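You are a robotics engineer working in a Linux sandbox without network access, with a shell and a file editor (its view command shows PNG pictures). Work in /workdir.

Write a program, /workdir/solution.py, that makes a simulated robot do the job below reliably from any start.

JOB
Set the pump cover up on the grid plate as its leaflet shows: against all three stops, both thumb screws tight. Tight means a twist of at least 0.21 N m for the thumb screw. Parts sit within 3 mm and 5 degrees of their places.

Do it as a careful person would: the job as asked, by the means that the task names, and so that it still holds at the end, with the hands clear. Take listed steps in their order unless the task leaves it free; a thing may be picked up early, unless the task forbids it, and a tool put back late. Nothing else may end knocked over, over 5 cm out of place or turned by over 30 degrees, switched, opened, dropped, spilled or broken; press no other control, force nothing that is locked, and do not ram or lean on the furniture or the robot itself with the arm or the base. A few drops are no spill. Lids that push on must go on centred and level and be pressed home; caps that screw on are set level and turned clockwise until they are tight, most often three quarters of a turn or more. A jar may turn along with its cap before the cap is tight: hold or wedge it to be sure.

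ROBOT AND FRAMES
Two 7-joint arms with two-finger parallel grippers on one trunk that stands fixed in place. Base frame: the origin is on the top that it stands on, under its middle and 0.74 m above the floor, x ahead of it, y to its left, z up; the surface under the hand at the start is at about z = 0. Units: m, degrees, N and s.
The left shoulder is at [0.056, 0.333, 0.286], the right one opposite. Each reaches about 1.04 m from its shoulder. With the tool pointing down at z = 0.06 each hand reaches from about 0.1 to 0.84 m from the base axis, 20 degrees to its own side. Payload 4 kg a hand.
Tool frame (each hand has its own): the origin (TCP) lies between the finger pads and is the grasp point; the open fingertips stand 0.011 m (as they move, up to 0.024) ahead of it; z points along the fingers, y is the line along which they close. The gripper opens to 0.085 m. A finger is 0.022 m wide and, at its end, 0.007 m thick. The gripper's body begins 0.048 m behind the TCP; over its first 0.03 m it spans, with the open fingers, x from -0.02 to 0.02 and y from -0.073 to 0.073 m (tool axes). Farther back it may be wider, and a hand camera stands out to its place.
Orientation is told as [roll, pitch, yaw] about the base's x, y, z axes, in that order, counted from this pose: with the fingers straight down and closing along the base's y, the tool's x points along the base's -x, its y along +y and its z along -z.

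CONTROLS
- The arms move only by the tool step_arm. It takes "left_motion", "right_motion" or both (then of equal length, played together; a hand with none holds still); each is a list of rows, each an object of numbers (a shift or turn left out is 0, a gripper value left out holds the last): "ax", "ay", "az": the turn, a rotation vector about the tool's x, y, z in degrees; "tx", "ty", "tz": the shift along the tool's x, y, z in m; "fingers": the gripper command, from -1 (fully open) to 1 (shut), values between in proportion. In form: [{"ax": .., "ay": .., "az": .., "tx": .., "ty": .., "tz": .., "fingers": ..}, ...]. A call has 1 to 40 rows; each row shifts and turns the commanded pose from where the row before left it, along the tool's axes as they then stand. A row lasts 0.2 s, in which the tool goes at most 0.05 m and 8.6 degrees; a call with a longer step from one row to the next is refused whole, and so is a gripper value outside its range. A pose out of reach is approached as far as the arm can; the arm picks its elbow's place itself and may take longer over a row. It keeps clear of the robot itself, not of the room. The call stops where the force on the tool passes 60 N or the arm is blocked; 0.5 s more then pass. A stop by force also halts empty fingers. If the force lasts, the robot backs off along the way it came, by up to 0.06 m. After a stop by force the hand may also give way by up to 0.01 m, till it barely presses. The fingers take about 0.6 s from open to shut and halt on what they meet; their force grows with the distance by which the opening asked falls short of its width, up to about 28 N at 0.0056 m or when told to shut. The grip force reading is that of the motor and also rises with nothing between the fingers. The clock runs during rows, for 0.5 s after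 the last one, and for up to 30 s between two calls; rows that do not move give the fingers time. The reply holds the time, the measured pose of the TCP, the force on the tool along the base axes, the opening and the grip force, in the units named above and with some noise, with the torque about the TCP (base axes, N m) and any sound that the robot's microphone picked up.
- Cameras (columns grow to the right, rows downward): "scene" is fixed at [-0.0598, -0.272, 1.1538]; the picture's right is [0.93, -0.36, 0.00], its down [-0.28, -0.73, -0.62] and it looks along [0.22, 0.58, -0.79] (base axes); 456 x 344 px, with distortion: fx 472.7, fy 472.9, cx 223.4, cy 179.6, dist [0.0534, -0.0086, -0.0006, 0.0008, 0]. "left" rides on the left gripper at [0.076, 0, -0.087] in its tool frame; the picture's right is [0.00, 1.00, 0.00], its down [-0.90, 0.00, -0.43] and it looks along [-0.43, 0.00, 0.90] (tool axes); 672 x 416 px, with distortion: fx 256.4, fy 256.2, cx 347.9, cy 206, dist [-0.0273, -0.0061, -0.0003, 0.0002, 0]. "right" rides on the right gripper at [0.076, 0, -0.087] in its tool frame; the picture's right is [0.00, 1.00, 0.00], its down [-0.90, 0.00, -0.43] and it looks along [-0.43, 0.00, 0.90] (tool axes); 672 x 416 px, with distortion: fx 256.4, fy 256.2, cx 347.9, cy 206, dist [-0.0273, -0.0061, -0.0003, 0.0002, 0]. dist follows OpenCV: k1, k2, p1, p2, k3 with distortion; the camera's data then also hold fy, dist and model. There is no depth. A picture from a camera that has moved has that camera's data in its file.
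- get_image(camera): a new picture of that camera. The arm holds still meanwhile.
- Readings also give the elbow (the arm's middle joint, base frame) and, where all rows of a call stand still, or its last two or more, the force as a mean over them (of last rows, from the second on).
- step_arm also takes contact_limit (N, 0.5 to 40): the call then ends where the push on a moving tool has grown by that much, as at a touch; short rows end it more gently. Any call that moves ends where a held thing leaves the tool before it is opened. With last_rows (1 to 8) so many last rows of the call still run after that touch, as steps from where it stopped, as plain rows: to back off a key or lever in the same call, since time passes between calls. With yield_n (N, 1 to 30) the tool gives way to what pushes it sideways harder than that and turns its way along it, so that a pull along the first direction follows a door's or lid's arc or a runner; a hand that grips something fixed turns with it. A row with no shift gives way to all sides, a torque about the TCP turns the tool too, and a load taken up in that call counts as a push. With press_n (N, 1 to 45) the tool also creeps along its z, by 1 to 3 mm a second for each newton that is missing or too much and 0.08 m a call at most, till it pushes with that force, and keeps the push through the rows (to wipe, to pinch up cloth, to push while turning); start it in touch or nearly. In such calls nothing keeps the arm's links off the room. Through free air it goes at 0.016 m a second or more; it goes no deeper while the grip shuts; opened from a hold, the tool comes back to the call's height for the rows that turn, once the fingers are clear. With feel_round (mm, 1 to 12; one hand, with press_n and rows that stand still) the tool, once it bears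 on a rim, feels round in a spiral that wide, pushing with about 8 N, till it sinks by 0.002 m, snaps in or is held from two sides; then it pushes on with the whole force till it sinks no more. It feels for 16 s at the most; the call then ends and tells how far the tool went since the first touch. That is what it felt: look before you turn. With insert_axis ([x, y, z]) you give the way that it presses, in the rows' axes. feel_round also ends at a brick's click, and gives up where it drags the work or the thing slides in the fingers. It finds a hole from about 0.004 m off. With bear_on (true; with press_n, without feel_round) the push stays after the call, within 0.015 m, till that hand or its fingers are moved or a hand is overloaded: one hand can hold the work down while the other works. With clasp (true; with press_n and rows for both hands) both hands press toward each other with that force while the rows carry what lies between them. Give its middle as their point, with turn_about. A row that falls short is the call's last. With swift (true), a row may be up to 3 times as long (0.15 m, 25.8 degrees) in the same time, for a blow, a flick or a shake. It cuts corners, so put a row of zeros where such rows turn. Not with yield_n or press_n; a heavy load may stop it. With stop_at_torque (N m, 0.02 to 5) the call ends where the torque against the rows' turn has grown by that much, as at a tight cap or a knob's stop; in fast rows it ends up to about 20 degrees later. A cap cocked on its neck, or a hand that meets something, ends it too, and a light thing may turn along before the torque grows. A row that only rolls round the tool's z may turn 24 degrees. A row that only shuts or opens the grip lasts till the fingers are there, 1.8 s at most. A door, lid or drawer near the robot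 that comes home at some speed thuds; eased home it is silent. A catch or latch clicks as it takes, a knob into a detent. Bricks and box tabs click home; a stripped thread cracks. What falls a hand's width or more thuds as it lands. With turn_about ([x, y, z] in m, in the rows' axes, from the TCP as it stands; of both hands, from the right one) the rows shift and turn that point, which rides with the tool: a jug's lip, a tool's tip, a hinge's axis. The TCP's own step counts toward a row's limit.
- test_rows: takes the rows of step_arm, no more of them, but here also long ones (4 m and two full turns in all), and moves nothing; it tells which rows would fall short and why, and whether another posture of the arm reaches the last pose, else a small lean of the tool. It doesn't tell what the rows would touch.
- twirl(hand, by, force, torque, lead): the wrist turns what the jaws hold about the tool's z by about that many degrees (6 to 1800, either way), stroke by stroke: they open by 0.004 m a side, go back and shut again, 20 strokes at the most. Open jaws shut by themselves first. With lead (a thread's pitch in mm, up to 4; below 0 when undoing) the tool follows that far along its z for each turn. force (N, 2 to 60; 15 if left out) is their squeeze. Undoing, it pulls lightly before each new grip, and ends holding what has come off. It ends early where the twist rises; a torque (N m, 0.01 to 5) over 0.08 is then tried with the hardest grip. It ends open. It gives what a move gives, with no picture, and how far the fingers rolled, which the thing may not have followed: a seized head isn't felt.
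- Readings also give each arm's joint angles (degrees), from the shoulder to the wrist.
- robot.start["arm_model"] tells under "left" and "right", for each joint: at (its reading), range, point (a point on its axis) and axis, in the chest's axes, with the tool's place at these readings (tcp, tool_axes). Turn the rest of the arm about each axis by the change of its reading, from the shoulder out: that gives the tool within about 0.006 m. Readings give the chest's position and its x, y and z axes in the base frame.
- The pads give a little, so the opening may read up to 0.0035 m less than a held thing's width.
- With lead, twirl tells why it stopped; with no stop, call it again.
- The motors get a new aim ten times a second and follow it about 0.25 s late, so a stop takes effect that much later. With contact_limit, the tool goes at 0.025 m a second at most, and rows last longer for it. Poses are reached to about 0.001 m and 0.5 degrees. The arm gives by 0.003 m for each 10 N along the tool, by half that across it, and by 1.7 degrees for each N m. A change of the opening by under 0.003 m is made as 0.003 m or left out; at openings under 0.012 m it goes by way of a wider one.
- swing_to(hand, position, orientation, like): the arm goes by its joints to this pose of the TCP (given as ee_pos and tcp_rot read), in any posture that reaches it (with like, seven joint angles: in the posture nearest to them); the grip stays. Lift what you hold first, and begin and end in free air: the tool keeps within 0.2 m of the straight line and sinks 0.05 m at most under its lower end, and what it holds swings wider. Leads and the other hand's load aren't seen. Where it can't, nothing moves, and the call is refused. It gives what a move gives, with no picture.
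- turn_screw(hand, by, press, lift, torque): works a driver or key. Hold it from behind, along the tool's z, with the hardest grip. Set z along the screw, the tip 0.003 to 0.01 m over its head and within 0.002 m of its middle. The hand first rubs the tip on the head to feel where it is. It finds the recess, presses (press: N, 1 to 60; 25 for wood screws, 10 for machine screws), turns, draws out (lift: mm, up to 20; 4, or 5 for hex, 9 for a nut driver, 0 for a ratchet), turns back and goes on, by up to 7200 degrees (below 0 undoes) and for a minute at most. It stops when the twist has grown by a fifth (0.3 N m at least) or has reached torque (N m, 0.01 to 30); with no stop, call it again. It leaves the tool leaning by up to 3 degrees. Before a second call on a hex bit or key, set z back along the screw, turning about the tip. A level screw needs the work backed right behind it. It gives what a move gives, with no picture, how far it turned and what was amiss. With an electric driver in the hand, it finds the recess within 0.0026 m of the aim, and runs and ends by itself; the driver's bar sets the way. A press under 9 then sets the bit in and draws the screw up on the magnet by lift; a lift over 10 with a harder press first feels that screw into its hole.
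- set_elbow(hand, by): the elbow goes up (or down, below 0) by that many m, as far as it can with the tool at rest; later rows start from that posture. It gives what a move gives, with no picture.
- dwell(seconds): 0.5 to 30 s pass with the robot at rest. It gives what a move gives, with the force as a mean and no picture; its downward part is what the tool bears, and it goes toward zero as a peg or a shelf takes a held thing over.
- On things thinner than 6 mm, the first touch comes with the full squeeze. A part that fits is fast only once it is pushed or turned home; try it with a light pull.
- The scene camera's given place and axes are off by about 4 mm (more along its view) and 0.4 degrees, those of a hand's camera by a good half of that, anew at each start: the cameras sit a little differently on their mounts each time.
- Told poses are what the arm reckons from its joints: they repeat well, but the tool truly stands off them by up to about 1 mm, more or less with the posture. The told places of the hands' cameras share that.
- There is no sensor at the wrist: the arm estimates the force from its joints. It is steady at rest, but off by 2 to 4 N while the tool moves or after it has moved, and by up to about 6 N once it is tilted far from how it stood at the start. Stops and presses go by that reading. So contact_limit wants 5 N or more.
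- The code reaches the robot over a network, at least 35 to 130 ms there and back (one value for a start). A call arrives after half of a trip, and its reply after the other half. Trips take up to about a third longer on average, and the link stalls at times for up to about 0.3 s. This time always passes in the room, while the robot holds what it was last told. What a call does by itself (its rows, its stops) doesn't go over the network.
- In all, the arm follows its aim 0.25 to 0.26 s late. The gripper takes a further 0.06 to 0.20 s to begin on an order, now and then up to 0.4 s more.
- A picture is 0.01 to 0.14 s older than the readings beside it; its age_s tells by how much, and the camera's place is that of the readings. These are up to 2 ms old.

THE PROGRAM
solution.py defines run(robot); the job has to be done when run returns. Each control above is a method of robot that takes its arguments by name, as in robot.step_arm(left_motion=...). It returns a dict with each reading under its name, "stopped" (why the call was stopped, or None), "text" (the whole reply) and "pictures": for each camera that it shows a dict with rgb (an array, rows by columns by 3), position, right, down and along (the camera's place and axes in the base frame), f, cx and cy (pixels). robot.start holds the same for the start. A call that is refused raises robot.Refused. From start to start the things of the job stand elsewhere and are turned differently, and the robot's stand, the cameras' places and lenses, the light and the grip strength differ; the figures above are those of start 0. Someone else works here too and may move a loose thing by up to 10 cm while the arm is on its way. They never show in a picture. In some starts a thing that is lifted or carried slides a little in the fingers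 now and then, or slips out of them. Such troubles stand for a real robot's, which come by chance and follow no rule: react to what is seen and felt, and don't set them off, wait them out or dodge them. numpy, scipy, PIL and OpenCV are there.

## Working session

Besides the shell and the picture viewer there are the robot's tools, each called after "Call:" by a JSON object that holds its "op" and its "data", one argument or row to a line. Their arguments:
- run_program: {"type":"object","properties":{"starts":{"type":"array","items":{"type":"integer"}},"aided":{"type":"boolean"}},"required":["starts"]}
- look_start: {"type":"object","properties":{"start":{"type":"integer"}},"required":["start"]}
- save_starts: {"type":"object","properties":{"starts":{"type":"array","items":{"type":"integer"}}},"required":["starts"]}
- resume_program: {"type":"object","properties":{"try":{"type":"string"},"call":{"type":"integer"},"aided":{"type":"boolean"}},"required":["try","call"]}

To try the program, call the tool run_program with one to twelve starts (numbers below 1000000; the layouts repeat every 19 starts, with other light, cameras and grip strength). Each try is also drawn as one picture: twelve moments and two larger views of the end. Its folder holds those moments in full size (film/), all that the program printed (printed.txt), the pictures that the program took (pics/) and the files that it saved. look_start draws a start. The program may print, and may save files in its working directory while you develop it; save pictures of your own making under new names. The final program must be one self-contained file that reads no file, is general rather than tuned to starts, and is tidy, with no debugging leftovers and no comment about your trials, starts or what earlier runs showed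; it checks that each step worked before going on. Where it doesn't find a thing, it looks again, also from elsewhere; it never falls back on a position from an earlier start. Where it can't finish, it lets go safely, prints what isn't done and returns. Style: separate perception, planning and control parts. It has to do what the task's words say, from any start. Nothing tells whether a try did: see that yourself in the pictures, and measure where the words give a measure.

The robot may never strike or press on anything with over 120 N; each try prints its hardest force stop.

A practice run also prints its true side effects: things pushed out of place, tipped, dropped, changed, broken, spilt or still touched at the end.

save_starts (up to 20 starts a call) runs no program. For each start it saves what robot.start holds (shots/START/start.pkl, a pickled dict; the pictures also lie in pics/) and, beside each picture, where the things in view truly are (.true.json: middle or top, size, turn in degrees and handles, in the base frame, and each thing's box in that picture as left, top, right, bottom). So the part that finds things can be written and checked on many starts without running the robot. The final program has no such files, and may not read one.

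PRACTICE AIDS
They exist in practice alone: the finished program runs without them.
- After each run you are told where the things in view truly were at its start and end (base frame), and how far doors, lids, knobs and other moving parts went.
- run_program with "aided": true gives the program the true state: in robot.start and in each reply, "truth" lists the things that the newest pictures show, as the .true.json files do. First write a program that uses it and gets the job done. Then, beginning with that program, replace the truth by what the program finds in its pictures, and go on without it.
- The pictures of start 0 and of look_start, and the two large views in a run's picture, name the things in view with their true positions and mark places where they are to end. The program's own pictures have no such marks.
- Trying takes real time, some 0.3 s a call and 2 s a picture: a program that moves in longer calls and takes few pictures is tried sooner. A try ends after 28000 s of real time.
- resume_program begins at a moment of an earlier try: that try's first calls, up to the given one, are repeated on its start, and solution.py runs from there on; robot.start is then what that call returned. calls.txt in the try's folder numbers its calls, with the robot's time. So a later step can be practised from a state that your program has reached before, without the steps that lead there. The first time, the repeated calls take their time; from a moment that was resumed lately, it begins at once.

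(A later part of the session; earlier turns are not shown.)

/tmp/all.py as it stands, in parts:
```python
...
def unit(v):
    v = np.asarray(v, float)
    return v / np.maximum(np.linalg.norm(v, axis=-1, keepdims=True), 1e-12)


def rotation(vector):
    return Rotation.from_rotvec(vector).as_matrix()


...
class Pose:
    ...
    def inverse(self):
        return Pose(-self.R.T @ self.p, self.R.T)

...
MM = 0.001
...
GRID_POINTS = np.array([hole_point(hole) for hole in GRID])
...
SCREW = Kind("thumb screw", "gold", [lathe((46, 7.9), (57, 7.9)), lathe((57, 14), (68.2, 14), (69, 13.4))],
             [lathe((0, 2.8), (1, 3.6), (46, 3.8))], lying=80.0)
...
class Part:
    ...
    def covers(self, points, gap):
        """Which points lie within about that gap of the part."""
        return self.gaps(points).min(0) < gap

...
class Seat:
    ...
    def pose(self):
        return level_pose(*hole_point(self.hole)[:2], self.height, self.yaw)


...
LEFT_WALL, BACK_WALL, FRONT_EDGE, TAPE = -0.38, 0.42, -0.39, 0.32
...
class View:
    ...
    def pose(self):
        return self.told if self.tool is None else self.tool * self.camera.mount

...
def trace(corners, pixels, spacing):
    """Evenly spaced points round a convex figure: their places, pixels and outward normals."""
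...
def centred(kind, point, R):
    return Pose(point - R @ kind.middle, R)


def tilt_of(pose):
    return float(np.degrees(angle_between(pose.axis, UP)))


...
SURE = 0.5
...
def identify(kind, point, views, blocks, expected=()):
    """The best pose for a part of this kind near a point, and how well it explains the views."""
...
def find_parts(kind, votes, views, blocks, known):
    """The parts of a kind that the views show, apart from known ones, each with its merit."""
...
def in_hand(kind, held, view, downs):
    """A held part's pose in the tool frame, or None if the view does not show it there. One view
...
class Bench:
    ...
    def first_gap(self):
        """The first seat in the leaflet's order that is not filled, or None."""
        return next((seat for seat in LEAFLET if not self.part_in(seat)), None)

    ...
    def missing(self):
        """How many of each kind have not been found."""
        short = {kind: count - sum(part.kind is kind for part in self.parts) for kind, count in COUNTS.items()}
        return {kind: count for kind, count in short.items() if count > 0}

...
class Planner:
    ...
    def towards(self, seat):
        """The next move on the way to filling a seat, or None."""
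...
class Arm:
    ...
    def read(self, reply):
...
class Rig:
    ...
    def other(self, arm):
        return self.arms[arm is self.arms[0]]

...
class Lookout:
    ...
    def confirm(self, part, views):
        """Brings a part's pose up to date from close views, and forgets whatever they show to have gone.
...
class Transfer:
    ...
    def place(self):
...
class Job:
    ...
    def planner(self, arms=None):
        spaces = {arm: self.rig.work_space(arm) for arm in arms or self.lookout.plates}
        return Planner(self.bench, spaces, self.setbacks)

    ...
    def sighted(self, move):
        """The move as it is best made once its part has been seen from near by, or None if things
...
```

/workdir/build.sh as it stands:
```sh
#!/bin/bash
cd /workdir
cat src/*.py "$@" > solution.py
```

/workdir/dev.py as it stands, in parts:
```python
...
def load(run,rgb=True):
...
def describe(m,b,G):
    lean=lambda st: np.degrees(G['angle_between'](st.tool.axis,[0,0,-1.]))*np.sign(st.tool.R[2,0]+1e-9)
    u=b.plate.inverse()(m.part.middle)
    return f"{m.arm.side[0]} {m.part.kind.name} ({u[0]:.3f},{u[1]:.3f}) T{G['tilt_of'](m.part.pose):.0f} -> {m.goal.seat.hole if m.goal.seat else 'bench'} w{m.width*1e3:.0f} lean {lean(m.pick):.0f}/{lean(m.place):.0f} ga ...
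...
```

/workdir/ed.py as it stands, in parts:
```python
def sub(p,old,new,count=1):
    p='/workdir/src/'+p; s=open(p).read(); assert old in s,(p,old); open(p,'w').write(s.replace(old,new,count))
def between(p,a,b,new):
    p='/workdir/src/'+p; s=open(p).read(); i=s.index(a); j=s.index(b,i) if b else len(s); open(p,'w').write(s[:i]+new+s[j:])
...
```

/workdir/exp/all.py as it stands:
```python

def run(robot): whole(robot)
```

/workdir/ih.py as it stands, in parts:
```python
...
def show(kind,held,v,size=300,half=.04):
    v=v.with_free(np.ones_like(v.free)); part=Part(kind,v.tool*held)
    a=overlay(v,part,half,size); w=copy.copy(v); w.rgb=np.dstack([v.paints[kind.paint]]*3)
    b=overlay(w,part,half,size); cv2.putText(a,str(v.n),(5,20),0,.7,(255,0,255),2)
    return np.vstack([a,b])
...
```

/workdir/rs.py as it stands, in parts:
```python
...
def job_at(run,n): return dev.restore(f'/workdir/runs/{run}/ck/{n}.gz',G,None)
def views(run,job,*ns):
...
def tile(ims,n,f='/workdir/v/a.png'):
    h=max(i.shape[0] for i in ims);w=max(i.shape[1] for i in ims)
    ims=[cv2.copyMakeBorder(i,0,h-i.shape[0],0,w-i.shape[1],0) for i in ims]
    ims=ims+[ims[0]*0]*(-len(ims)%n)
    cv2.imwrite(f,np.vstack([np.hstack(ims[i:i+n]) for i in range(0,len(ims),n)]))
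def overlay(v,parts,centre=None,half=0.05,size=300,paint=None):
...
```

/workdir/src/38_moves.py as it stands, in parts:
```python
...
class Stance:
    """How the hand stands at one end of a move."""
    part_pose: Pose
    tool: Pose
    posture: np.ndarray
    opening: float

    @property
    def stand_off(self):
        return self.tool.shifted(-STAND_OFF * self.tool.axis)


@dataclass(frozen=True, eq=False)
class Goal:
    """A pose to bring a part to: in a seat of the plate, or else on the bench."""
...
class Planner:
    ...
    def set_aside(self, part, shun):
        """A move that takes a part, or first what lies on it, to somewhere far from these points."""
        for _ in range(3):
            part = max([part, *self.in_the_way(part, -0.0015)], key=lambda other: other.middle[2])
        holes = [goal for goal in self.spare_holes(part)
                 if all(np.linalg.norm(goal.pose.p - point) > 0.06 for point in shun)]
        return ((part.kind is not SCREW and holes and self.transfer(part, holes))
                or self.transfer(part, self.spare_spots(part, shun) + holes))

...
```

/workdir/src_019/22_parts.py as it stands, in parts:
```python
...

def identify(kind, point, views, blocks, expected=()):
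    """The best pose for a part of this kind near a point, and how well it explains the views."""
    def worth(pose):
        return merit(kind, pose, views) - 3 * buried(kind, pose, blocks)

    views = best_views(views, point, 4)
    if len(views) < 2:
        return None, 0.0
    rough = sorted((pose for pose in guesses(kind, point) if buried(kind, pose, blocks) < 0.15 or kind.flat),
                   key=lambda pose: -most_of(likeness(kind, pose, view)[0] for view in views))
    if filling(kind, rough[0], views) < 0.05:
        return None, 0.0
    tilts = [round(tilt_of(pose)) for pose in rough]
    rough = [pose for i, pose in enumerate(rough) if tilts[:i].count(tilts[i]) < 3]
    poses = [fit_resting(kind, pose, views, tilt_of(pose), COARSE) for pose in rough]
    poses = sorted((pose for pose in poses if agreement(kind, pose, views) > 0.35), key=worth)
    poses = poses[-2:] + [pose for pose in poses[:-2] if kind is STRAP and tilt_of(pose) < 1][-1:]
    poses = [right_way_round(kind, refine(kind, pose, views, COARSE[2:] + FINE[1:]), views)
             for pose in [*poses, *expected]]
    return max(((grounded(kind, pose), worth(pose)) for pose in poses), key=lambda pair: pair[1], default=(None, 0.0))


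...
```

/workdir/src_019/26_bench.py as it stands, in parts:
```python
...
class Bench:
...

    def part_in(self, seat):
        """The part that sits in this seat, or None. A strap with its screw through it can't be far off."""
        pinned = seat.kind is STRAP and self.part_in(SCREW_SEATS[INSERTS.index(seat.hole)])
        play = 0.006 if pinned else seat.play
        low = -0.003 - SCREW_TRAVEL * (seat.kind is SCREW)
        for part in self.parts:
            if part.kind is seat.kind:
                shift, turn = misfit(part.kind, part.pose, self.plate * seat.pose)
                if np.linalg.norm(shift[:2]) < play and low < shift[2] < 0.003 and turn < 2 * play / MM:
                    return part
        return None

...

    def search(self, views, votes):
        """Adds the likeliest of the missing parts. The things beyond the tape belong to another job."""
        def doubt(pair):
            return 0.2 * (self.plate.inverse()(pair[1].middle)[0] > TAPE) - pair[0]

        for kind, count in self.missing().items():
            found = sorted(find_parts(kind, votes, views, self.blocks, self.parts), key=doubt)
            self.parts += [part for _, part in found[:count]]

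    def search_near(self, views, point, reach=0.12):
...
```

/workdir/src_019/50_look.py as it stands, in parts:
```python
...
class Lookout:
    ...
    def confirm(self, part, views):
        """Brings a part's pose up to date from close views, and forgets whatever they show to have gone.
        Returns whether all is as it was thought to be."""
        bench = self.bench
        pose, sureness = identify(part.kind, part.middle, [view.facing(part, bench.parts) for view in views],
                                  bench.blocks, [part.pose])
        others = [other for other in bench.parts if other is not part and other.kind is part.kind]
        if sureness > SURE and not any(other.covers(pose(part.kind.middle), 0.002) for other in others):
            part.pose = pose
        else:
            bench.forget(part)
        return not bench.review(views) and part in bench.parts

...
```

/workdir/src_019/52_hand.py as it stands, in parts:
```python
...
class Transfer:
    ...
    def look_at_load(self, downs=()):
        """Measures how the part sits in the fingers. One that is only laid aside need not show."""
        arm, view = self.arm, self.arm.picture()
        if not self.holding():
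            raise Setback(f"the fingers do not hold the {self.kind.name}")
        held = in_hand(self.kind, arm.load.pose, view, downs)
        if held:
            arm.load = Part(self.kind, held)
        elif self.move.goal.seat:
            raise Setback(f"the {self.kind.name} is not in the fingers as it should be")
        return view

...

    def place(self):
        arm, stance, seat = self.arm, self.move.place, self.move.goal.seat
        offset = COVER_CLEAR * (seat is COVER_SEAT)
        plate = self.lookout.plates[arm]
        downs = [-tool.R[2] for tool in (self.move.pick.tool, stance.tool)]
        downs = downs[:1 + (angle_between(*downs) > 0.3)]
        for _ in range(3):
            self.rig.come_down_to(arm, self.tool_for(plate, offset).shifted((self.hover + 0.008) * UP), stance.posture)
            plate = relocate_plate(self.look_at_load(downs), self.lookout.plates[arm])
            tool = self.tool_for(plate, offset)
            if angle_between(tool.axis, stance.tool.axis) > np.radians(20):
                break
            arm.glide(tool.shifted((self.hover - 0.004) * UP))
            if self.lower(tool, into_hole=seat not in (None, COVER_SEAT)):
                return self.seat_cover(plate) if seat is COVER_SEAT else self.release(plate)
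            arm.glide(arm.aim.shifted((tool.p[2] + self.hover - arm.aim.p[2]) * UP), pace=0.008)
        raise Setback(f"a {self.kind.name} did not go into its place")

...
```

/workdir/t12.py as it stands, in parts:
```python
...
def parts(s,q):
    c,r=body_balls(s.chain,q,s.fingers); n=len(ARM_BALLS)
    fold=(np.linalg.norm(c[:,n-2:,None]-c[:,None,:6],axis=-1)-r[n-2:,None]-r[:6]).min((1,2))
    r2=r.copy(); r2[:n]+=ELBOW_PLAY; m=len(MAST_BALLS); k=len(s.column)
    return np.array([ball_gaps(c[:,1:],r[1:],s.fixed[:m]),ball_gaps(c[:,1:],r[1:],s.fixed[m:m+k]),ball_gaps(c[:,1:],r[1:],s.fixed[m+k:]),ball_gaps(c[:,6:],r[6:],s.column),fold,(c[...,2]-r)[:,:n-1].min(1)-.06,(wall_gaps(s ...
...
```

```bash
cd /workdir && cat > /tmp/su.py <<'E'
import re,glob,collections,sys
D=collections.defaultdict(list)
for f in sorted(glob.glob('runs/01[4-9]_*/trace.txt')):
    k=None;n=0
    for l in open(f):
        m=re.match(r'  #(\d+)',l)
        if m: n=int(m.group(1))
        m=re.match(r'\[towards.*?\] [lr] (.*?) \((\S+),(\S+)\) T(\d+)',l)
        if m: k=(m.group(1),int(m.group(4))>20); u=float(m.group(2))
        m=re.match(r'\[identify.*?\] (\S+) T',l)
        if m and k: D[k].append((float(m.group(1)),u,f.split('/')[1]+f'#{n}')); k=None
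for k,v in D.items():
    v.sort(); print(k,len(v),'median',v[len(v)//2][0],v[:6], 'beyond',[x for x in v if x[1]>.32])
E
python /tmp/su.py
```

```text
('rest', False) 57 median 0.92 [(0.5, -0.303, '016_start30#327'), (0.54, -0.234, '014_start12#52'), (0.59, -0.059, '014_start11#74'), (0.62, -0.192, '014_start13#68'), (0.65, -0.247, '014_start10#71'), (0.66, -0.135, '014_start8#59')] beyond []
('rest', True) 36 median 1.0 [(0.31, -0.161, '014_start12#198'), (0.55, -0.087, '016_start29#139'), (0.86, -0.001, '016_start30#378'), (0.87, -0.21, '014_start9#132'), (0.9, -0.27, '014_start10#143'), (0.92, -0.281, '016_start28#139')] beyond []
('stop', False) 49 median 0.92 [(0.46, -0.138, '014_start10#226'), (0.49, -0.137, '014_start10#213'), (0.56, -0.148, '014_start9#199'), (0.57, -0.133, '014_start9#178'), (0.59, -0.138, '014_start10#241'), (0.6, -0.134, '014_start13#137')] beyond []
('heel post', False) 36 median 0.94 [(0.64, 0.042, '014_start10#288'), (0.72, 0.281, '014_start13#286'), (0.73, 0.094, '014_start9#221'), (0.73, 0.133, '014_start10#265'), (0.77, 0.172, '014_start8#260'), (0.83, -0.034, '014_start8#284')] beyond []
('cover', False) 18 median 0.95 [(0.77, -0.002, '019_start17#586'), (0.87, -0.013, '016_start28#349'), (0.9, -0.007, '016_start30#655'), (0.92, 0.006, '016_start29#335'), (0.92, 0.014, '019_start19#269'), (0.93, -0.022, '014_start13#310')] beyond []
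('stop', True) 18 median 1.01 [(0.9, -0.209, '019_start19#190'), (0.94, -0.299, '019_start19#163'), (0.96, -0.354, '014_start13#207'), (0.97, -0.044, '014_start8#235'), (0.98, -0.13, '014_start8#207'), (0.99, -0.3, '016_start30#453')] beyond []
('strap', False) 37 median 0.9 [(0.51, -0.145, '014_start13#384'), (0.73, -0.19, '019_start19#343'), (0.74, 0.065, '014_start13#411'), (0.77, -0.12, '016_start15#356'), (0.79, -0.274, '014_start13#361'), (0.81, -0.218, '016_start27#341')] beyond []
('thumb screw', False) 15 median 0.98 [(0.6, 0.064, '014_start13#495'), (0.66, 0.263, '019_start19#403'), (0.87, 0.06, '018_start15#562'), (0.92, 0.208, '019_start19#373'), (0.96, 0.173, '014_start14#397'), (0.98, 0.086, '019_start17#278')] beyond []
('thumb screw', True) 26 median 1.19 [(0.63, 0.276, '019_start29#342'), (0.71, 0.157, '016_start30#769'), (0.73, 0.13, '014_start13#461'), (0.85, 0.264, '016_start30#802'), (1.06, -0.279, '019_start29#462'), (1.08, -0.05, '019_start29#402')] beyond []
('tower', False) 28 median 0.82 [(0.43, 0.127, '016_start30#916'), (0.53, 0.208, '016_start30#893'), (0.57, 0.127, '016_start30#928'), (0.58, -0.09, '016_start31#548'), (0.58, -0.089, '016_start31#568'), (0.63, -0.09, '019_start19#540')] beyond [(0.83, 0.324, '019_start24#455')]
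('tower', True) 8 median 0.82 [(0.37, 0.351, '019_start16#551'), (0.75, -0.153, '019_start16#598'), (0.81, 0.194, '016_start31#591'), (0.81, 0.207, '014_start14#563'), (0.82, 0.104, '016_start27#367'), (0.86, -0.059, '016_start27#590')] beyond [(0.37, 0.351, '019_start16#551')]
('heel post', True) 5 median 1.07 [(1.03, -0.158, '014_start9#279'), (1.05, -0.24, '016_start28#316'), (1.07, -0.133, '014_start9#246'), (1.07, -0.124, '016_start28#289'), (1.08, -0.133, '016_start28#255')] beyond []
('strap', True) 2 median 0.92 [(0.83, -0.184, '019_start19#316'), (0.92, -0.04, '016_start15#332')] beyond []
```

```bash
cd /workdir && cp -r src src_020pre && cat ed.py && cat > /tmp/e.py <<'E'
from ed import *
sub('26_bench','''    def search(self, views, votes):
        """Adds the likeliest of the missing parts. The things beyond the tape belong to another job."""
        def doubt(pair):
            return 0.2 * (self.plate.inverse()(pair[1].middle)[0] > TAPE) - pair[0]

        for kind, count in self.missing().items():
            found = sorted(find_parts(kind, votes, views, self.blocks, self.parts), key=doubt)
            self.parts += [part for _, part in found[:count]]
''','''    def doubt(self, part):
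        """The things beyond the tape belong to another job, so a part there has to show more plainly."""
        return 0.2 * (self.plate.inverse()(part.middle)[0] > TAPE + 0.015)

    def search(self, views, votes):
        """Adds the likeliest of the missing parts."""
        for kind, count in self.missing().items():
            found = find_parts(kind, votes, views, self.blocks, self.parts)
            found.sort(key=lambda pair: self.doubt(pair[1]) - pair[0])
            self.parts += [part for _, part in found[:count]]
''')
sub('26_bench','''    def part_in(self, seat):''','''    @property
    def mouths(self):
        """The middles of the plate's and the holders' holes."""
        return np.concatenate([self.plate(GRID_POINTS)]
                              + [holder.pose(MM * np.array(holder.kind.holes)[:, :3]) for holder in self.holders])

    def part_in(self, seat):''')
sub('22_parts','''def identify(kind, point''','''def leaning_in_hole(pose, mouths):
    """A screw that seems to stand upright just beside one of these holes in fact leans in it."""
    head = pose(SCREW.middle)
    way = min(head - mouths, key=lambda way: np.linalg.norm(way[:2]))
    if tilt_of(pose) < 12 and 0.0025 < np.linalg.norm(way[:2]) < 0.01:
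        return centred(SCREW, head, rotation(np.cross(pose.axis, unit(way))) @ pose.R)
    return pose


def identify(kind, point''')
sub('50_look','''        if sureness > SURE and not any(other.covers(pose(part.kind.middle), 0.002) for other in others):
            part.pose = pose
''','''        if (sureness > SURE + bench.doubt(part)
                and not any(other.covers(pose(part.kind.middle), 0.002) for other in others)):
            part.pose = leaning_in_hole(pose, bench.mouths) if part.kind is SCREW else pose
''')
sub('52_hand','''        held = in_hand(self.kind, arm.load.pose, view, downs)
        if held:
''','''        askew = self.kind is SCREW and arm.opening > self.move.width + 0.0009
        held = in_hand(self.kind, arm.load.pose, view, downs)
        if held and not askew:
''')
sub('52_hand','''    def place(self):
        arm,''','''    def place(self):
        """Carries the load to its goal and sets it down. A screw gets one try only: where it misses its
        hole it swings between the pads, which its round head does not show."""
        arm,''')
sub('52_hand','''        for _ in range(3):
            self.rig.come_down_to''','''        for _ in range(1 if self.kind is SCREW else 3):
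            self.rig.come_down_to''')
E
PYTHONPATH=. python /tmp/e.py && git diff --no-index --stat src_020pre src | cat
```

```text
def sub(p,old,new,count=1):
    p='/workdir/src/'+p; s=open(p).read(); assert old in s,(p,old); open(p,'w').write(s.replace(old,new,count))
def between(p,a,b,new):
    p='/workdir/src/'+p; s=open(p).read(); i=s.index(a); j=s.index(b,i) if b else len(s); open(p,'w').write(s[:i]+new+s[j:])
def add(p,new): open('/workdir/src/'+p,'a').write(new)Traceback (most recent call last):
  File "/tmp/e.py", line 2, in <module>
    sub('26_bench','''    def search(self, views, votes):
    ~~~^^^^^^^^^^^^^^^^^^^^^^^^^^^^^^^^^^^^^^^^^^^^^^^^^^
            """Adds the likeliest of the missing parts. The things beyond the tape belong to another job."""
            ^^^^^^^^^^^^^^^^^^^^^^^^^^^^^^^^^^^^^^^^^^^^^^^^^^^^^^^^^^^^^^^^^^^^^^^^^^^^^^^^^^^^^^^^^^^^^^^^
    ...<15 lines>...
                self.parts += [part for _, part in found[:count]]
                ^^^^^^^^^^^^^^^^^^^^^^^^^^^^^^^^^^^^^^^^^^^^^^^^^
    ''')
    ^^^^
  File "/workdir/ed.py", line 2, in sub
    p='/workdir/src/'+p; s=open(p).read(); assert old in s,(p,old); open(p,'w').write(s.replace(old,new,count))
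                           ~~~~^^^
FileNotFoundError: [Errno 2] No such file or directory: '/workdir/src/26_bench'
```

```bash
cd /workdir && cat > t24.py <<'E'
# offsets of upright screws from the nearest hole, at each checkpoint after a close look
from rs import *
import glob,re
for f in sorted(glob.glob('runs/01[4-9]_*/trace.txt')):
    run=f.split('/')[1]; ck=None; n=0; L=open(f).read().split('\n')
    for i,l in enumerate(L):
        m=re.match(r'== CK (\d+)',l)
        if m: ck=int(m.group(1))
        m=re.match(r'\[sighted.*?\] [lr] thumb screw \((\S+),(\S+)\) T(\d+) -> (.*?) w',l)
        if m and int(m.group(3))<15:
            try: job=job_at(run,ck)
            except Exception as e: print(run,ck,'x'); continue
            b=job.bench; M=b.plate.inverse()(b.mouths); p=np.array([float(m.group(1)),float(m.group(2))])
            k=np.linalg.norm(M[:,:2]-p,axis=1).argmin()
            print(run,ck,p,'T',m.group(3),'off',((p-M[k,:2])*1e3).round(1),'z',M[k,2].round(3),m.group(4))
E
OMP_NUM_THREADS=1 python t24.py
```

```text
Traceback (most recent call last):
  File "/workdir/t24.py", line 13, in <module>
    b=job.bench; M=b.plate.inverse()(b.mouths); p=np.array([float(m.group(1)),float(m.group(2))])
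                                     ^^^^^^^^
AttributeError: 'Bench' object has no attribute 'mouths'
```

```bash
cd /workdir && sed -i "s#p='/workdir/src/'+p;#p='/workdir/src/'+p.removesuffix('.py')+'.py';#" ed.py && PYTHONPATH=. python /tmp/e.py && diff -r src_020pre src | grep -c '^[<>]' && OMP_NUM_THREADS=1 python t24.py
```

```text
39
014_start13 427 [0.246 0.017] T 0 off [-0.1  0. ] z 0.008 (-2, 0)
014_start13 489 [ 0.063 -0.004] T 0 off [ 3. -4.] z 0.0 (3, -2)
014_start14 391 [0.173 0.032] T 0 off [-0.2 -0.4] z 0.008 (-2, 0)
016_start30 728 [0.248 0.011] T 0 off [-0.6  1. ] z 0.008 (-2, 0)
016_start31 405 [ 0.283 -0.034] T 0 off [ 0.8 -0.3] z 0.008 (-2, 0)
018_start15 562 [0.06  0.001] T 0 off [-0.  1.] z 0.0 (0, -2)
018_start15 592 [ 0.001 -0.059] T 0 off [1. 1.] z 0.0 (2, 0)
019_start16 408 [0.266 0.087] T 0 off [-0.7  0.4] z 0.006 (-2, 0)
019_start17 271 [0.085 0.004] T 0 off [-5.  4.] z 0.0 (3, -2)
019_start17 296 [ 0.085 -0.004] T 0 off [-5. -4.] z 0.0 (3, -2)
019_start17 507 [ 0.268 -0.055] T 0 off [0.7 0. ] z 0.008 (-2, 0)
019_start19 367 [ 0.208 -0.004] T 0 off [0.  0.3] z 0.008 (-2, 0)
019_start19 397 [ 0.263 -0.015] T 0 off [0.1 0. ] z 0.008 (2, 0)
019_start32 344 [0.246 0.017] T 0 off [-0.1  0.2] z 0.008 (-2, 0)
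```

```bash
cd /workdir && cat > /tmp/e.py <<'E'
from ed import *
between('26_bench','''    @property
    def mouths(self):''','''    def part_in(self, seat):''','')
sub('22_parts','''def leaning_in_hole(pose, mouths):
    """A screw that seems to stand upright just beside one of these holes in fact leans in it."""
    head = pose(SCREW.middle)
    way = min(head - mouths, key=lambda way: np.linalg.norm(way[:2]))
''','''def leaning_in_hole(pose, plate):
    """A screw that seems to stand upright just beside a hole of the plate in fact leans in it."""
    head = pose(SCREW.middle)
    way = min(head - plate(GRID_POINTS), key=np.linalg.norm)
''')
sub('50_look','leaning_in_hole(pose, bench.mouths)','leaning_in_hole(pose, bench.plate)')
E
PYTHONPATH=. python /tmp/e.py && cat > t24.py <<'E'
from rs import *
job=job_at('019_start17',296); b=job.bench
part=[p for p in b.parts if p.kind is SCREW and abs(b.plate.inverse()(p.middle)[0]-.086)<.01][0]
print(job.lookout.confirm(part,views('019_start17',job,298,302)), tilt_of(part.pose), b.plate.inverse()(part.pose.p))
m=job.planner().towards(b.first_gap()); print(dev.describe(m,b,G))
V=views('019_start17',job,298,302,307)
tile([overlay(v,[part],size=400) for v in V],3)
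E
OMP_NUM_THREADS=1 python t24.py; cat src/36_holds.py | head -90
```

```text
True 8.220679463663075 [ 0.0916  0.0014 -0.0151]
l thumb screw (0.085,-0.004) T8 -> (3, -2) w28 lean 8/0 gap 8.0/8.0 cost 1.6


# ======================================================================================
# Planning: ways to hold a part, and room for the hand
# ======================================================================================

@dataclass(frozen=True, eq=False)
class Zone:
    """Where the pads can bear on a part, in millimetres: they close along the y of a frame on it."""
    width: float
    zs: tuple
    xs: tuple = (0, 0)
    frame: Pose = ORIGIN
    cost: float = 0.0
    leans: tuple = tuple(range(-150, 151, 15))


def spun(degrees, x=0.0):
    return level_pose(x * MM, 0, 0, np.radians(degrees))


def endwise(low, high, zs=(-3, 3), xs=(-3, 3)):
    """The zone on two faces that lie across a round part's axis at these heights."""
    return Zone(high - low, zs, xs, Pose((low + high) / 2 * MM * UP, turn_about(0, np.pi / 2)), 2.0, (0,))


SLANTS = tuple(range(-60, 61, 15))
ZONES = {
    REST: [Zone(19.6, (13, 32)), Zone(7.4, (1, 12), cost=1.0), endwise(0, 33)],
    STOP: [Zone(15.8, (13, 48)), Zone(7.4, (1, 12), cost=1.5), endwise(0, 51)],
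    POST: [Zone(17.8, (13, 40)), endwise(0, 52)],
    TOWER: [Zone(26, (59.5, 75), (-6, 6)), Zone(30, (59.5, 75), frame=spun(30), cost=1.0), Zone(9.8, (17, 54), cost=0.6)],
    SCREW: [Zone(28, (57, 68)), Zone(15.8, (46, 57), cost=0.5), Zone(7.6, (15, 46), cost=0.8),
            endwise(57, 69, (7, 14), (-6, 6))],
    STRAP: [Zone(20, (0, 11.8), (-30, 38), leans=SLANTS), Zone(20, (0, 11.8), (-38, 30), spun(180), leans=SLANTS)]
           + [Zone(71.7, (0, 11.8), (-8, 8), spun(spin, 4.05), 2.5, SLANTS) for spin in (90, 270)]
           + [Zone(11.8, (-10, 10), (-34, 34), Pose(STRAP.middle, turn_about(0, np.pi / 2)) * spun(spin), 1.0, SLANTS)
              for spin in (0, 180)],
    COVER: [Zone(33.6, (12, 34), frame=spun(spin), cost=0.8 * (spin % 180 != 90), leans=SLANTS[1:-1])
            for spin in range(0, 360, 45)]}
STEEPEST = np.radians(62)
STAND_OFF = 0.08
PAD_HALF_WIDTH, PAD_LENGTH, PALM = 0.011, 0.037, -0.048


@dataclass(frozen=True, eq=False)
class Holds:
    """Places of the TCP in a part's frame that share one orientation and one opening."""
    width: float
    R: np.ndarray
    places: np.ndarray
    costs: np.ndarray


@lru_cache(maxsize=None)
def holds_of(kind):
    """The ways to hold a part so that the pads bear well on it and nothing else of the hand touches it."""
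    families = []
    for zone, lean in ((zone, lean) for zone in ZONES[kind] for lean in zone.leans):
        R, width, tip = zone.frame.R @ tool_turn(0, np.radians(lean)), zone.width * MM, fingertip(zone.width * MM)
        contact = zone.frame([(x * MM, 0, z * MM) for x in np.arange(zone.xs[0], zone.xs[1] + 1, 2)
                              for z in np.arange(zone.zs[0], zone.zs[1] + .1, 1)])
        places = zone.frame([(x * MM, 0, z * MM) for x in np.arange(zone.xs[0] - 28, zone.xs[1] + 29, 2)
                             for z in np.arange(zone.zs[0] - 29, zone.zs[1] + 29, 2)])
        x, _, z = np.moveaxis((contact - places[:, None]) @ R, -1, 0)
        depth = np.minimum(PAD_HALF_WIDTH - np.abs(x), np.minimum(tip - z, z - tip + PAD_LENGTH))
        length = np.max([np.where(depth > 0.001, a, -1).max(1) - np.where(depth > 0.001, a, 1).min(1)
                         for a in (x, z)], 0)
        depth = depth.max(1)
        good = (length > 0.0055) & (depth > 0.003)
        places, length, depth = places[good], length[good], depth[good]
        x, y, z = np.moveaxis((kind.some_skin(2500) - places[:, None]) @ R, -1, 0)
        between = (((np.abs(x) < PAD_HALF_WIDTH + 0.002) & (z < tip + 0.002))
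                   | ((np.abs(x) < 0.022) & (z < tip - PAD_LENGTH + 0.001)))
        good = ~(between & ((np.abs(y) > width / 2 + 0.0006) | (z < PALM + 0.004))).any(1)
        costs = zone.cost + 0.008 / (length + 0.001) + 0.004 / depth + 0.7 * (kind.flat and lean != 0)
        if kind is STRAP:
            costs += 15 * np.abs(places[:, 0] - 0.024)
        if good.any():
            families.append(Holds(width, R, places[good], costs[good]))
    return families


def spins_of(kind, pose):
    """The poses that look the same as this one; for a round part, a ring of them."""
    R = pose.R
    if kind is STRAP and tilt_of(pose) > 30:
        return [pose, centred(kind, pose(kind.middle), R @ turn_about(0, np.pi))]
    if not kind.facets:
        across = level_across(pose) if 15 < tilt_of(pose) < 165 else unit(np.cross(pose.axis, [1.0, 0.0, 0.0]))
```

View /workdir/v/a.png

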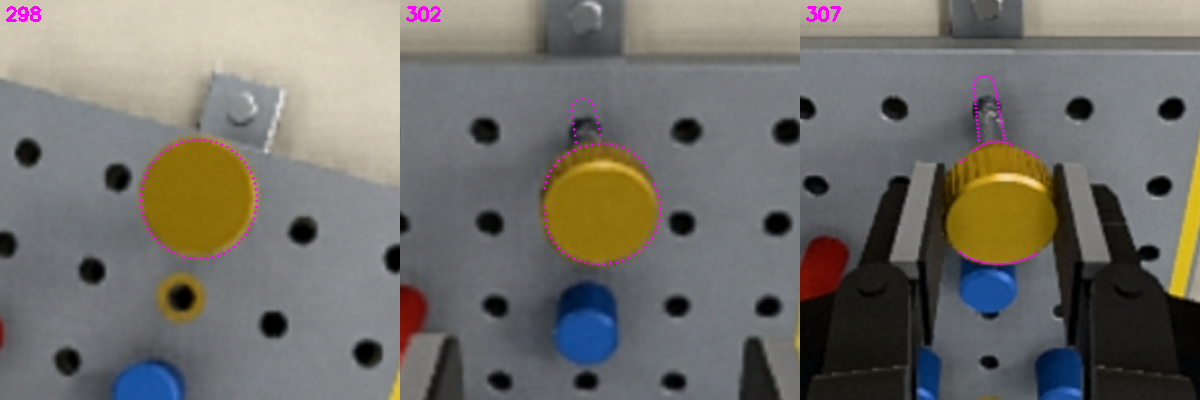

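```bash
cd /workdir && ./build.sh exp/spies.py exp/all.py && cp -r src src_020 && rm -rf src_020pre
```

```text
(no output)
```

Call:
{"op": "run_program", "data": {
  "starts": [37,20,21,22,23,25,26,33]
}}

```text
start 37: the program ran to its end; ended at 2415 s after 1017 calls; force stops 0; side effects: none; picture: runs/020_start37/film.png
truly, at the start (base frame, m): blue rest middle [0.342, 0.268, 0.017], turned 167.0 degrees; blue rest middle [0.138, -0.057, 0.017], turned -16.0 degrees; blue rest middle [0.106, 0.043, 0.017], turned 1.0 degrees; red stop middle [0.076, 0.086, 0.026], turned -112.0 degrees; red stop middle [0.164, 0.399, 0.026], turned -128.0 degrees; red stop middle [0.356, 0.224, 0.026], turned 45.0 degrees; cast pump cover middle [0.363, 0.039, 0.017], turned -96.0 degrees; green heel post middle [0.42, -0.1, 0.026], turned 127.0 degrees; target tower middle [0.311, 0.188, 0.041], turned 66.0 degrees; clamp strap middle [0.378, 0.411, 0.006], turned 3.0 degrees; green heel post middle [0.122, 0.116, 0.026], turned 102.0 degrees; target tower middle [0.336, -0.103, 0.041], turned -12.0 degrees; clamp strap middle [0.268, -0.062, 0.006], turned -2.0 degrees; thumb screw middle [0.107, -0.134, 0.039], turned -102.0 degrees; thumb screw middle [0.333, -0.171, 0.01], turned 4.0 degrees; set-up leaflet middle [0.542, 0.07, 0.133], turned -90.0 degrees
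truly, at the end (base frame, m): blue rest middle [0.183, 0.1, 0.019], turned -29.0 degrees; red stop middle [0.274, 0.1, 0.029], turned -170.0 degrees; red stop middle [0.274, 0.04, 0.029], turned -99.0 degrees; red stop middle [0.243, 0.13, 0.029], turned 59.0 degrees; cast pump cover middle [0.219, 0.071, 0.053], turned -90.0 degrees; green heel post middle [0.213, -0.02, 0.029], turned -173.0 degrees; target tower middle [0.273, 0.16, 0.044], turned 90.0 degrees; clamp strap middle [0.213, 0.006, 0.05], turned -90.0 degrees; green heel post middle [0.213, 0.16, 0.029], turned 73.0 degrees; target tower middle [0.273, -0.02, 0.044], turned -30.0 degrees; clamp strap middle [0.213, 0.134, 0.05], turned 90.0 degrees; thumb screw middle [0.213, 0.13, 0.045], turned -108.0 degrees; thumb screw middle [0.213, 0.01, 0.045], turned 4.0 degrees
Setback: the cover does not stay against its stops.
Setback: the hand met something on its way to a strap.
Setback: the hand met something on its way to a strap.
The pump cover is set up.

start 20: the program ran to its end; ended at 1357 s after 558 calls; force stops 0; side effects: none; picture: runs/020_start20/film.png
truly, at the start (base frame, m): blue rest middle [0.285, 0.386, 0.017], turned 88.0 degrees; blue rest middle [0.154, 0.086, 0.017], turned -24.0 degrees; blue rest middle [0.277, 0.232, 0.017], turned 100.0 degrees; red stop middle [0.197, 0.121, 0.026], turned -165.0 degrees; red stop middle [0.124, 0.218, 0.026], turned -39.0 degrees; red stop middle [0.404, 0.195, 0.026], turned 103.0 degrees; cast pump cover middle [0.475, 0.07, 0.017], turned -90.0 degrees; green heel post middle [0.231, -0.085, 0.026], turned 37.0 degrees; target tower middle [0.164, -0.196, 0.041], turned -161.0 degrees; clamp strap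 middle [0.487, 0.206, 0.006], turned -36.0 degrees; green heel post middle [0.431, -0.006, 0.026], turned -115.0 degrees; target tower middle [0.433, -0.095, 0.041], turned -96.0 degrees; clamp strap middle [0.494, -0.16, 0.006], turned 139.0 degrees; thumb screw middle [0.29, -0.071, 0.01], turned 76.0 degrees; thumb screw middle [0.308, -0.22, 0.01], turned 145.0 degrees; rest and stop holder middle [0.323, 0.29, 0.01], turned -90.0 degrees
truly, at the end (base frame, m): red stop middle [0.373, 0.04, 0.029], turned -180.0 degrees; red stop middle [0.343, 0.13, 0.029], turned -55.0 degrees; red stop middle [0.373, 0.1, 0.029], turned 88.0 degrees; cast pump cover middle [0.319, 0.071, 0.053], turned -90.0 degrees; green heel post middle [0.313, 0.16, 0.029], turned -22.0 degrees; target tower middle [0.373, 0.16, 0.044], turned -89.0 degrees; clamp strap middle [0.312, 0.006, 0.05], turned -88.0 degrees; green heel post middle [0.313, -0.02, 0.029], turned -100.0 degrees; target tower middle [0.373, -0.02, 0.044], turned -90.0 degrees; clamp strap middle [0.313, 0.134, 0.05], turned 90.0 degrees; thumb screw middle [0.313, 0.13, 0.045], turned -120.0 degrees; thumb screw middle [0.313, 0.01, 0.045], turned 164.0 degrees
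The pump cover is set up.

start 21: the program ran to its end; ended at 1432 s after 568 calls; force stops 0; side effects: none; picture: runs/020_start21/film.png
truly, at the start (base frame, m): blue rest middle [0.3, 0.755, 0.017], turned 143.0 degrees; blue rest middle [0.579, 0.691, 0.017], turned -109.0 degrees; blue rest middle [0.362, 0.741, 0.017], turned 50.0 degrees; red stop middle [0.17, 0.594, 0.008], turned 167.0 degrees; red stop middle [0.415, 0.766, 0.026], turned -36.0 degrees; red stop middle [0.429, 0.58, 0.026], turned 152.0 degrees; cast pump cover middle [0.467, 0.412, 0.017], turned -84.0 degrees; green heel post middle [0.162, 0.207, 0.026], turned -40.0 degrees; target tower middle [0.407, 0.271, 0.041], turned -175.0 degrees; clamp strap middle [0.476, 0.674, 0.006], turned 7.0 degrees; green heel post middle [0.184, 0.435, 0.026], turned 166.0 degrees; target tower middle [0.483, 0.324, 0.041], turned 104.0 degrees; clamp strap middle [0.498, 0.245, 0.006], turned 54.0 degrees; thumb screw middle [0.307, 0.31, 0.02], turned 171.0 degrees; thumb screw middle [0.293, 0.148, 0.039], turned -82.0 degrees; camera lens middle [0.323, 0.015, 0.021], turned -90.0 degrees
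truly, at the end (base frame, m): red stop middle [0.373, 0.39, 0.029], turned -146.0 degrees; red stop middle [0.373, 0.45, 0.029], turned 39.0 degrees; red stop middle [0.343, 0.481, 0.029], turned 151.0 degrees; cast pump cover middle [0.319, 0.421, 0.053], turned -90.0 degrees; green heel post middle [0.313, 0.33, 0.029], turned -129.0 degrees; target tower middle [0.373, 0.33, 0.044], turned -151.0 degrees; clamp strap middle [0.313, 0.484, 0.05], turned 90.0 degrees; green heel post middle [0.313, 0.51, 0.029], turned -117.0 degrees; target tower middle [0.373, 0.51, 0.044], turned 90.0 degrees; clamp strap middle [0.312, 0.356, 0.05], turned -88.0 degrees; thumb screw middle [0.313, 0.36, 0.045], turned -113.0 degrees; thumb screw middle [0.313, 0.48, 0.045], turned -23.0 degrees
The pump cover is set up.

start 22: the program ran to its end; ended at 1317 s after 516 calls; force stops 0; side effects: none; picture: runs/020_start22/film.png
truly, at the start (base frame, m): blue rest middle [0.358, 0.2, 0.017], turned -170.0 degrees; blue rest middle [0.178, 0.366, 0.017], turned -1.0 degrees; blue rest middle [0.492, 0.26, 0.017], turned 35.0 degrees; red stop middle [0.202, 0.176, 0.026], turned 119.0 degrees; red stop middle [0.32, 0.399, 0.026], turned 91.0 degrees; red stop middle [0.395, 0.212, 0.026], turned 146.0 degrees; cast pump cover middle [0.484, 0.075, 0.017], turned -94.0 degrees; green heel post middle [0.195, -0.218, 0.026], turned -178.0 degrees; target tower middle [0.369, -0.073, 0.041], turned -32.0 degrees; clamp strap middle [0.468, 0.335, 0.006], turned 104.0 degrees; green heel post middle [0.42, -0.04, 0.026], turned -48.0 degrees; target tower middle [0.21, -0.079, 0.041], turned 159.0 degrees; clamp strap middle [0.443, 0.189,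 0.006], turned 72.0 degrees; thumb screw middle [0.323, -0.122, 0.039], turned -90.0 degrees; thumb screw middle [0.401, -0.243, 0.01], turned 5.0 degrees; clamp holder middle [0.323, -0.15, 0.012], turned -90.0 degrees
truly, at the end (base frame, m): red stop middle [0.374, 0.1, 0.029], turned 102.0 degrees; red stop middle [0.373, 0.04, 0.029], turned 106.0 degrees; red stop middle [0.343, 0.13, 0.029], turned 131.0 degrees; cast pump cover middle [0.319, 0.071, 0.053], turned -91.0 degrees; green heel post middle [0.313, -0.02, 0.029], turned -178.0 degrees; target tower middle [0.373, -0.02, 0.044], turned -29.0 degrees; clamp strap middle [0.313, 0.006, 0.05], turned -89.0 degrees; green heel post middle [0.313, 0.16, 0.029], turned 28.0 degrees; target tower middle [0.373, 0.16, 0.044], turned -150.0 degrees; clamp strap middle [0.314, 0.134, 0.05], turned 92.0 degrees; thumb screw middle [0.313, 0.13, 0.045], turned -102.0 degrees; thumb screw middle [0.313, 0.01, 0.045], turned -3.0 degrees
The pump cover is set up.

start 23: the program ran to its end; ended at 1350 s after 553 calls; force stops 0; side effects: none; picture: runs/020_start23/film.png
truly, at the start (base frame, m): blue rest middle [0.166, 0.12, 0.017], turned 129.0 degrees; blue rest middle [0.423, 0.378, 0.017], turned -6.0 degrees; blue rest middle [0.25, 0.192, 0.017], turned 116.0 degrees; red stop middle [0.136, 0.256, 0.026], turned 23.0 degrees; red stop middle [0.125, 0.209, 0.026], turned -167.0 degrees; red stop middle [0.429, 0.196, 0.026], turned -64.0 degrees; cast pump cover middle [0.467, -0.013, 0.017], turned 78.0 degrees; green heel post middle [0.343, 0.16, 0.029], turned -90.0 degrees; target tower middle [0.221, -0.045, 0.041], turned 44.0 degrees; clamp strap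 middle [0.489, 0.257, 0.006], turned 59.0 degrees; green heel post middle [0.109, -0.104, 0.026], turned -125.0 degrees; target tower middle [0.153, -0.038, 0.041], turned 68.0 degrees; clamp strap middle [0.117, -0.069, 0.006], turned 134.0 degrees; thumb screw middle [0.326, -0.061, 0.01], turned 100.0 degrees; thumb screw middle [0.346, -0.199, 0.039], turned -98.0 degrees; rest and stop holder middle [0.323, 0.29, 0.01], turned -90.0 degrees
truly, at the end (base frame, m): red stop middle [0.373, 0.04, 0.029], turned -7.0 degrees; red stop middle [0.373, 0.1, 0.029], turned 163.0 degrees; red stop middle [0.343, 0.131, 0.029], turned -63.0 degrees; cast pump cover middle [0.319, 0.071, 0.053], turned -90.0 degrees; green heel post middle [0.313, 0.16, 0.029], turned -46.0 degrees; target tower middle [0.373, 0.16, 0.044], turned 89.0 degrees; clamp strap middle [0.313, 0.134, 0.05], turned 90.0 degrees; target tower middle [0.373, -0.02, 0.044], turned 30.0 degrees; clamp strap middle [0.314, 0.007, 0.05], turned -92.0 degrees; thumb screw middle [0.313, 0.01, 0.045], turned 28.0 degrees; thumb screw middle [0.313, 0.13, 0.045], turned -134.0 degrees
Setback: the right hand did not get there.
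Setback: a thumb screw did not stay where it was put.
The pump cover is set up.

start 25: the program ran to its end; ended at 1860 s after 668 calls; force stops 0; side effects: none; picture: runs/020_start25/film.png
truly, at the start (base frame, m): blue rest middle [0.472, 0.658, 0.017], turned -54.0 degrees; blue rest middle [0.343, 0.758, 0.017], turned 31.0 degrees; blue rest middle [0.446, 0.501, 0.017], turned -144.0 degrees; red stop middle [0.101, 0.621, 0.026], turned 153.0 degrees; red stop middle [0.173, 0.675, 0.026], turned -173.0 degrees; red stop middle [0.451, 0.551, 0.008], turned 169.0 degrees; cast pump cover middle [0.479, 0.364, 0.017], turned -89.0 degrees; green heel post middle [0.414, 0.304, 0.009], turned -131.0 degrees; target tower middle [0.23, 0.188, 0.041], turned 56.0 degrees; clamp strap middle [0.45, 0.46, 0.006], turned 177.0 degrees; green heel post middle [0.449, 0.229, 0.009], turned -133.0 degrees; target tower middle [0.202, 0.133, 0.041], turned 37.0 degrees; clamp strap middle [0.48, 0.171, 0.006], turned 48.0 degrees; thumb screw middle [0.291, 0.275, 0.01], turned 110.0 degrees; thumb screw middle [0.336, 0.17, 0.039], turned -91.0 degrees; camera lens middle [0.323, 0.015, 0.021], turned -90.0 degrees
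truly, at the end (base frame, m): red stop middle [0.373, 0.45, 0.029], turned 62.0 degrees; red stop middle [0.343, 0.481, 0.029], turned 98.0 degrees; red stop middle [0.373, 0.39, 0.029], turned -115.0 degrees; cast pump cover middle [0.318, 0.422, 0.053], turned -91.0 degrees; green heel post middle [0.313, 0.51, 0.029], turned 164.0 degrees; target tower middle [0.373, 0.51, 0.044], turned 30.0 degrees; clamp strap middle [0.314, 0.484, 0.05], turned 92.0 degrees; green heel post middle [0.313, 0.33, 0.029], turned 148.0 degrees; target tower middle [0.373, 0.33, 0.044], turned 90.0 degrees; clamp strap middle [0.312, 0.356, 0.05], turned -89.0 degrees; thumb screw middle [0.313, 0.36, 0.045], turned -158.0 degrees; thumb screw middle [0.313, 0.48, 0.045], turned -74.0 degrees
The pump cover is set up.

start 26: the program ran to its end; ended at 1399 s after 590 calls; force stops 0; side effects: pressed on wallx+ with the arm or base; picture: runs/020_start26/film.png
truly, at the start (base frame, m): blue rest middle [0.277, 0.69, 0.017], turned -179.0 degrees; blue rest middle [0.13, 0.458, 0.017], turned -164.0 degrees; blue rest middle [0.116, 0.681, 0.017], turned -111.0 degrees; red stop middle [0.163, 0.578, 0.026], turned 118.0 degrees; red stop middle [0.376, 0.672, 0.026], turned 46.0 degrees; red stop middle [0.456, 0.529, 0.026], turned 56.0 degrees; cast pump cover middle [0.478, 0.4, 0.017], turned -88.0 degrees; green heel post middle [0.26, 0.067, 0.026], turned 111.0 degrees; target tower middle [0.218, 0.161, 0.041], turned 178.0 degrees; clamp strap middle [0.495, 0.667, 0.006], turned -35.0 degrees; green heel post middle [0.431, 0.158, 0.026], turned 122.0 degrees; target tower middle [0.238, 0.245, 0.041], turned -155.0 degrees; clamp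 strap middle [0.478, 0.216, 0.006], turned -154.0 degrees; thumb screw middle [0.35, 0.252, 0.019], turned -22.0 degrees; thumb screw middle [0.323, 0.122, 0.039], turned -90.0 degrees; camera lens middle [0.323, 0.027, 0.021], turned -90.0 degrees
truly, at the end (base frame, m): blue rest middle [0.283, 0.4, 0.019], turned 136.0 degrees; blue rest middle [0.313, 0.34, 0.019], turned -36.0 degrees; red stop middle [0.373, 0.4, 0.029], turned 57.0 degrees; red stop middle [0.373, 0.34, 0.029], turned 16.0 degrees; red stop middle [0.343, 0.43, 0.029], turned 41.0 degrees; cast pump cover middle [0.319, 0.371, 0.053], turned -90.0 degrees; green heel post middle [0.313, 0.28, 0.029], turned 36.0 degrees; target tower middle [0.373, 0.28, 0.044], turned -150.0 degrees; clamp strap middle [0.313, 0.306, 0.05], turned -90.0 degrees; green heel post middle [0.313, 0.46, 0.029], turned -134.0 degrees; target tower middle [0.373, 0.46, 0.044], turned -90.0 degrees; clamp strap middle [0.313, 0.434, 0.05], turned 90.0 degrees; thumb screw middle [0.313, 0.31, 0.045], turned -156.0 degrees; thumb screw middle [0.313, 0.43, 0.045], turned -89.0 degrees
Setback: the thumb screw is not in the fingers as it should be.
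The pump cover is set up.

start 33: the program ran to its end; ended at 1239 s after 490 calls; force stops 0; side effects: none; picture: runs/020_start33/film.png
truly, at the start (base frame, m): blue rest middle [0.408, 0.213, 0.017], turned 156.0 degrees; blue rest middle [0.151, 0.209, 0.017], turned -82.0 degrees; blue rest middle [0.44, 0.332, 0.017], turned -167.0 degrees; red stop middle [0.071, 0.212, 0.026], turned -118.0 degrees; red stop middle [0.31, 0.382, 0.026], turned -12.0 degrees; red stop middle [0.455, 0.28, 0.026], turned -18.0 degrees; cast pump cover middle [0.456, 0.041, 0.017], turned 0.0 degrees; green heel post middle [0.194, -0.222, 0.026], turned 173.0 degrees; target tower middle [0.066, -0.156, 0.011], turned -12.0 degrees; clamp strap middle [0.457, 0.148, 0.006], turned 100.0 degrees; green heel post middle [0.303, -0.053, 0.031], turned -29.0 degrees; target tower middle [0.165, 0.024, 0.041], turned -59.0 degrees; clamp strap middle [0.495, -0.066, 0.006], turned -138.0 degrees; thumb screw middle [0.346, -0.103, 0.039], turned -90.0 degrees; thumb screw middle [0.333, -0.224, 0.01], turned 147.0 degrees; clamp holder middle [0.346, -0.131, 0.012], turned -90.0 degrees
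truly, at the end (base frame, m): red stop middle [0.373, 0.04, 0.029], turned -164.0 degrees; red stop middle [0.373, 0.1, 0.029], turned -88.0 degrees; red stop middle [0.343, 0.13, 0.029], turned -48.0 degrees; cast pump cover middle [0.318, 0.071, 0.053], turned -90.0 degrees; green heel post middle [0.313, -0.02, 0.029], turned -156.0 degrees; target tower middle [0.373, -0.02, 0.044], turned -87.0 degrees; clamp strap middle [0.313, 0.134, 0.05], turned 90.0 degrees; green heel post middle [0.313, 0.16, 0.029], turned -28.0 degrees; target tower middle [0.373, 0.16, 0.044], turned -30.0 degrees; clamp strap middle [0.313, 0.006, 0.05], turned -89.0 degrees; thumb screw middle [0.313, 0.13, 0.045], turned -92.0 degrees; thumb screw middle [0.313, 0.01, 0.045], turned -132.0 degrees
The pump cover is set up.
```

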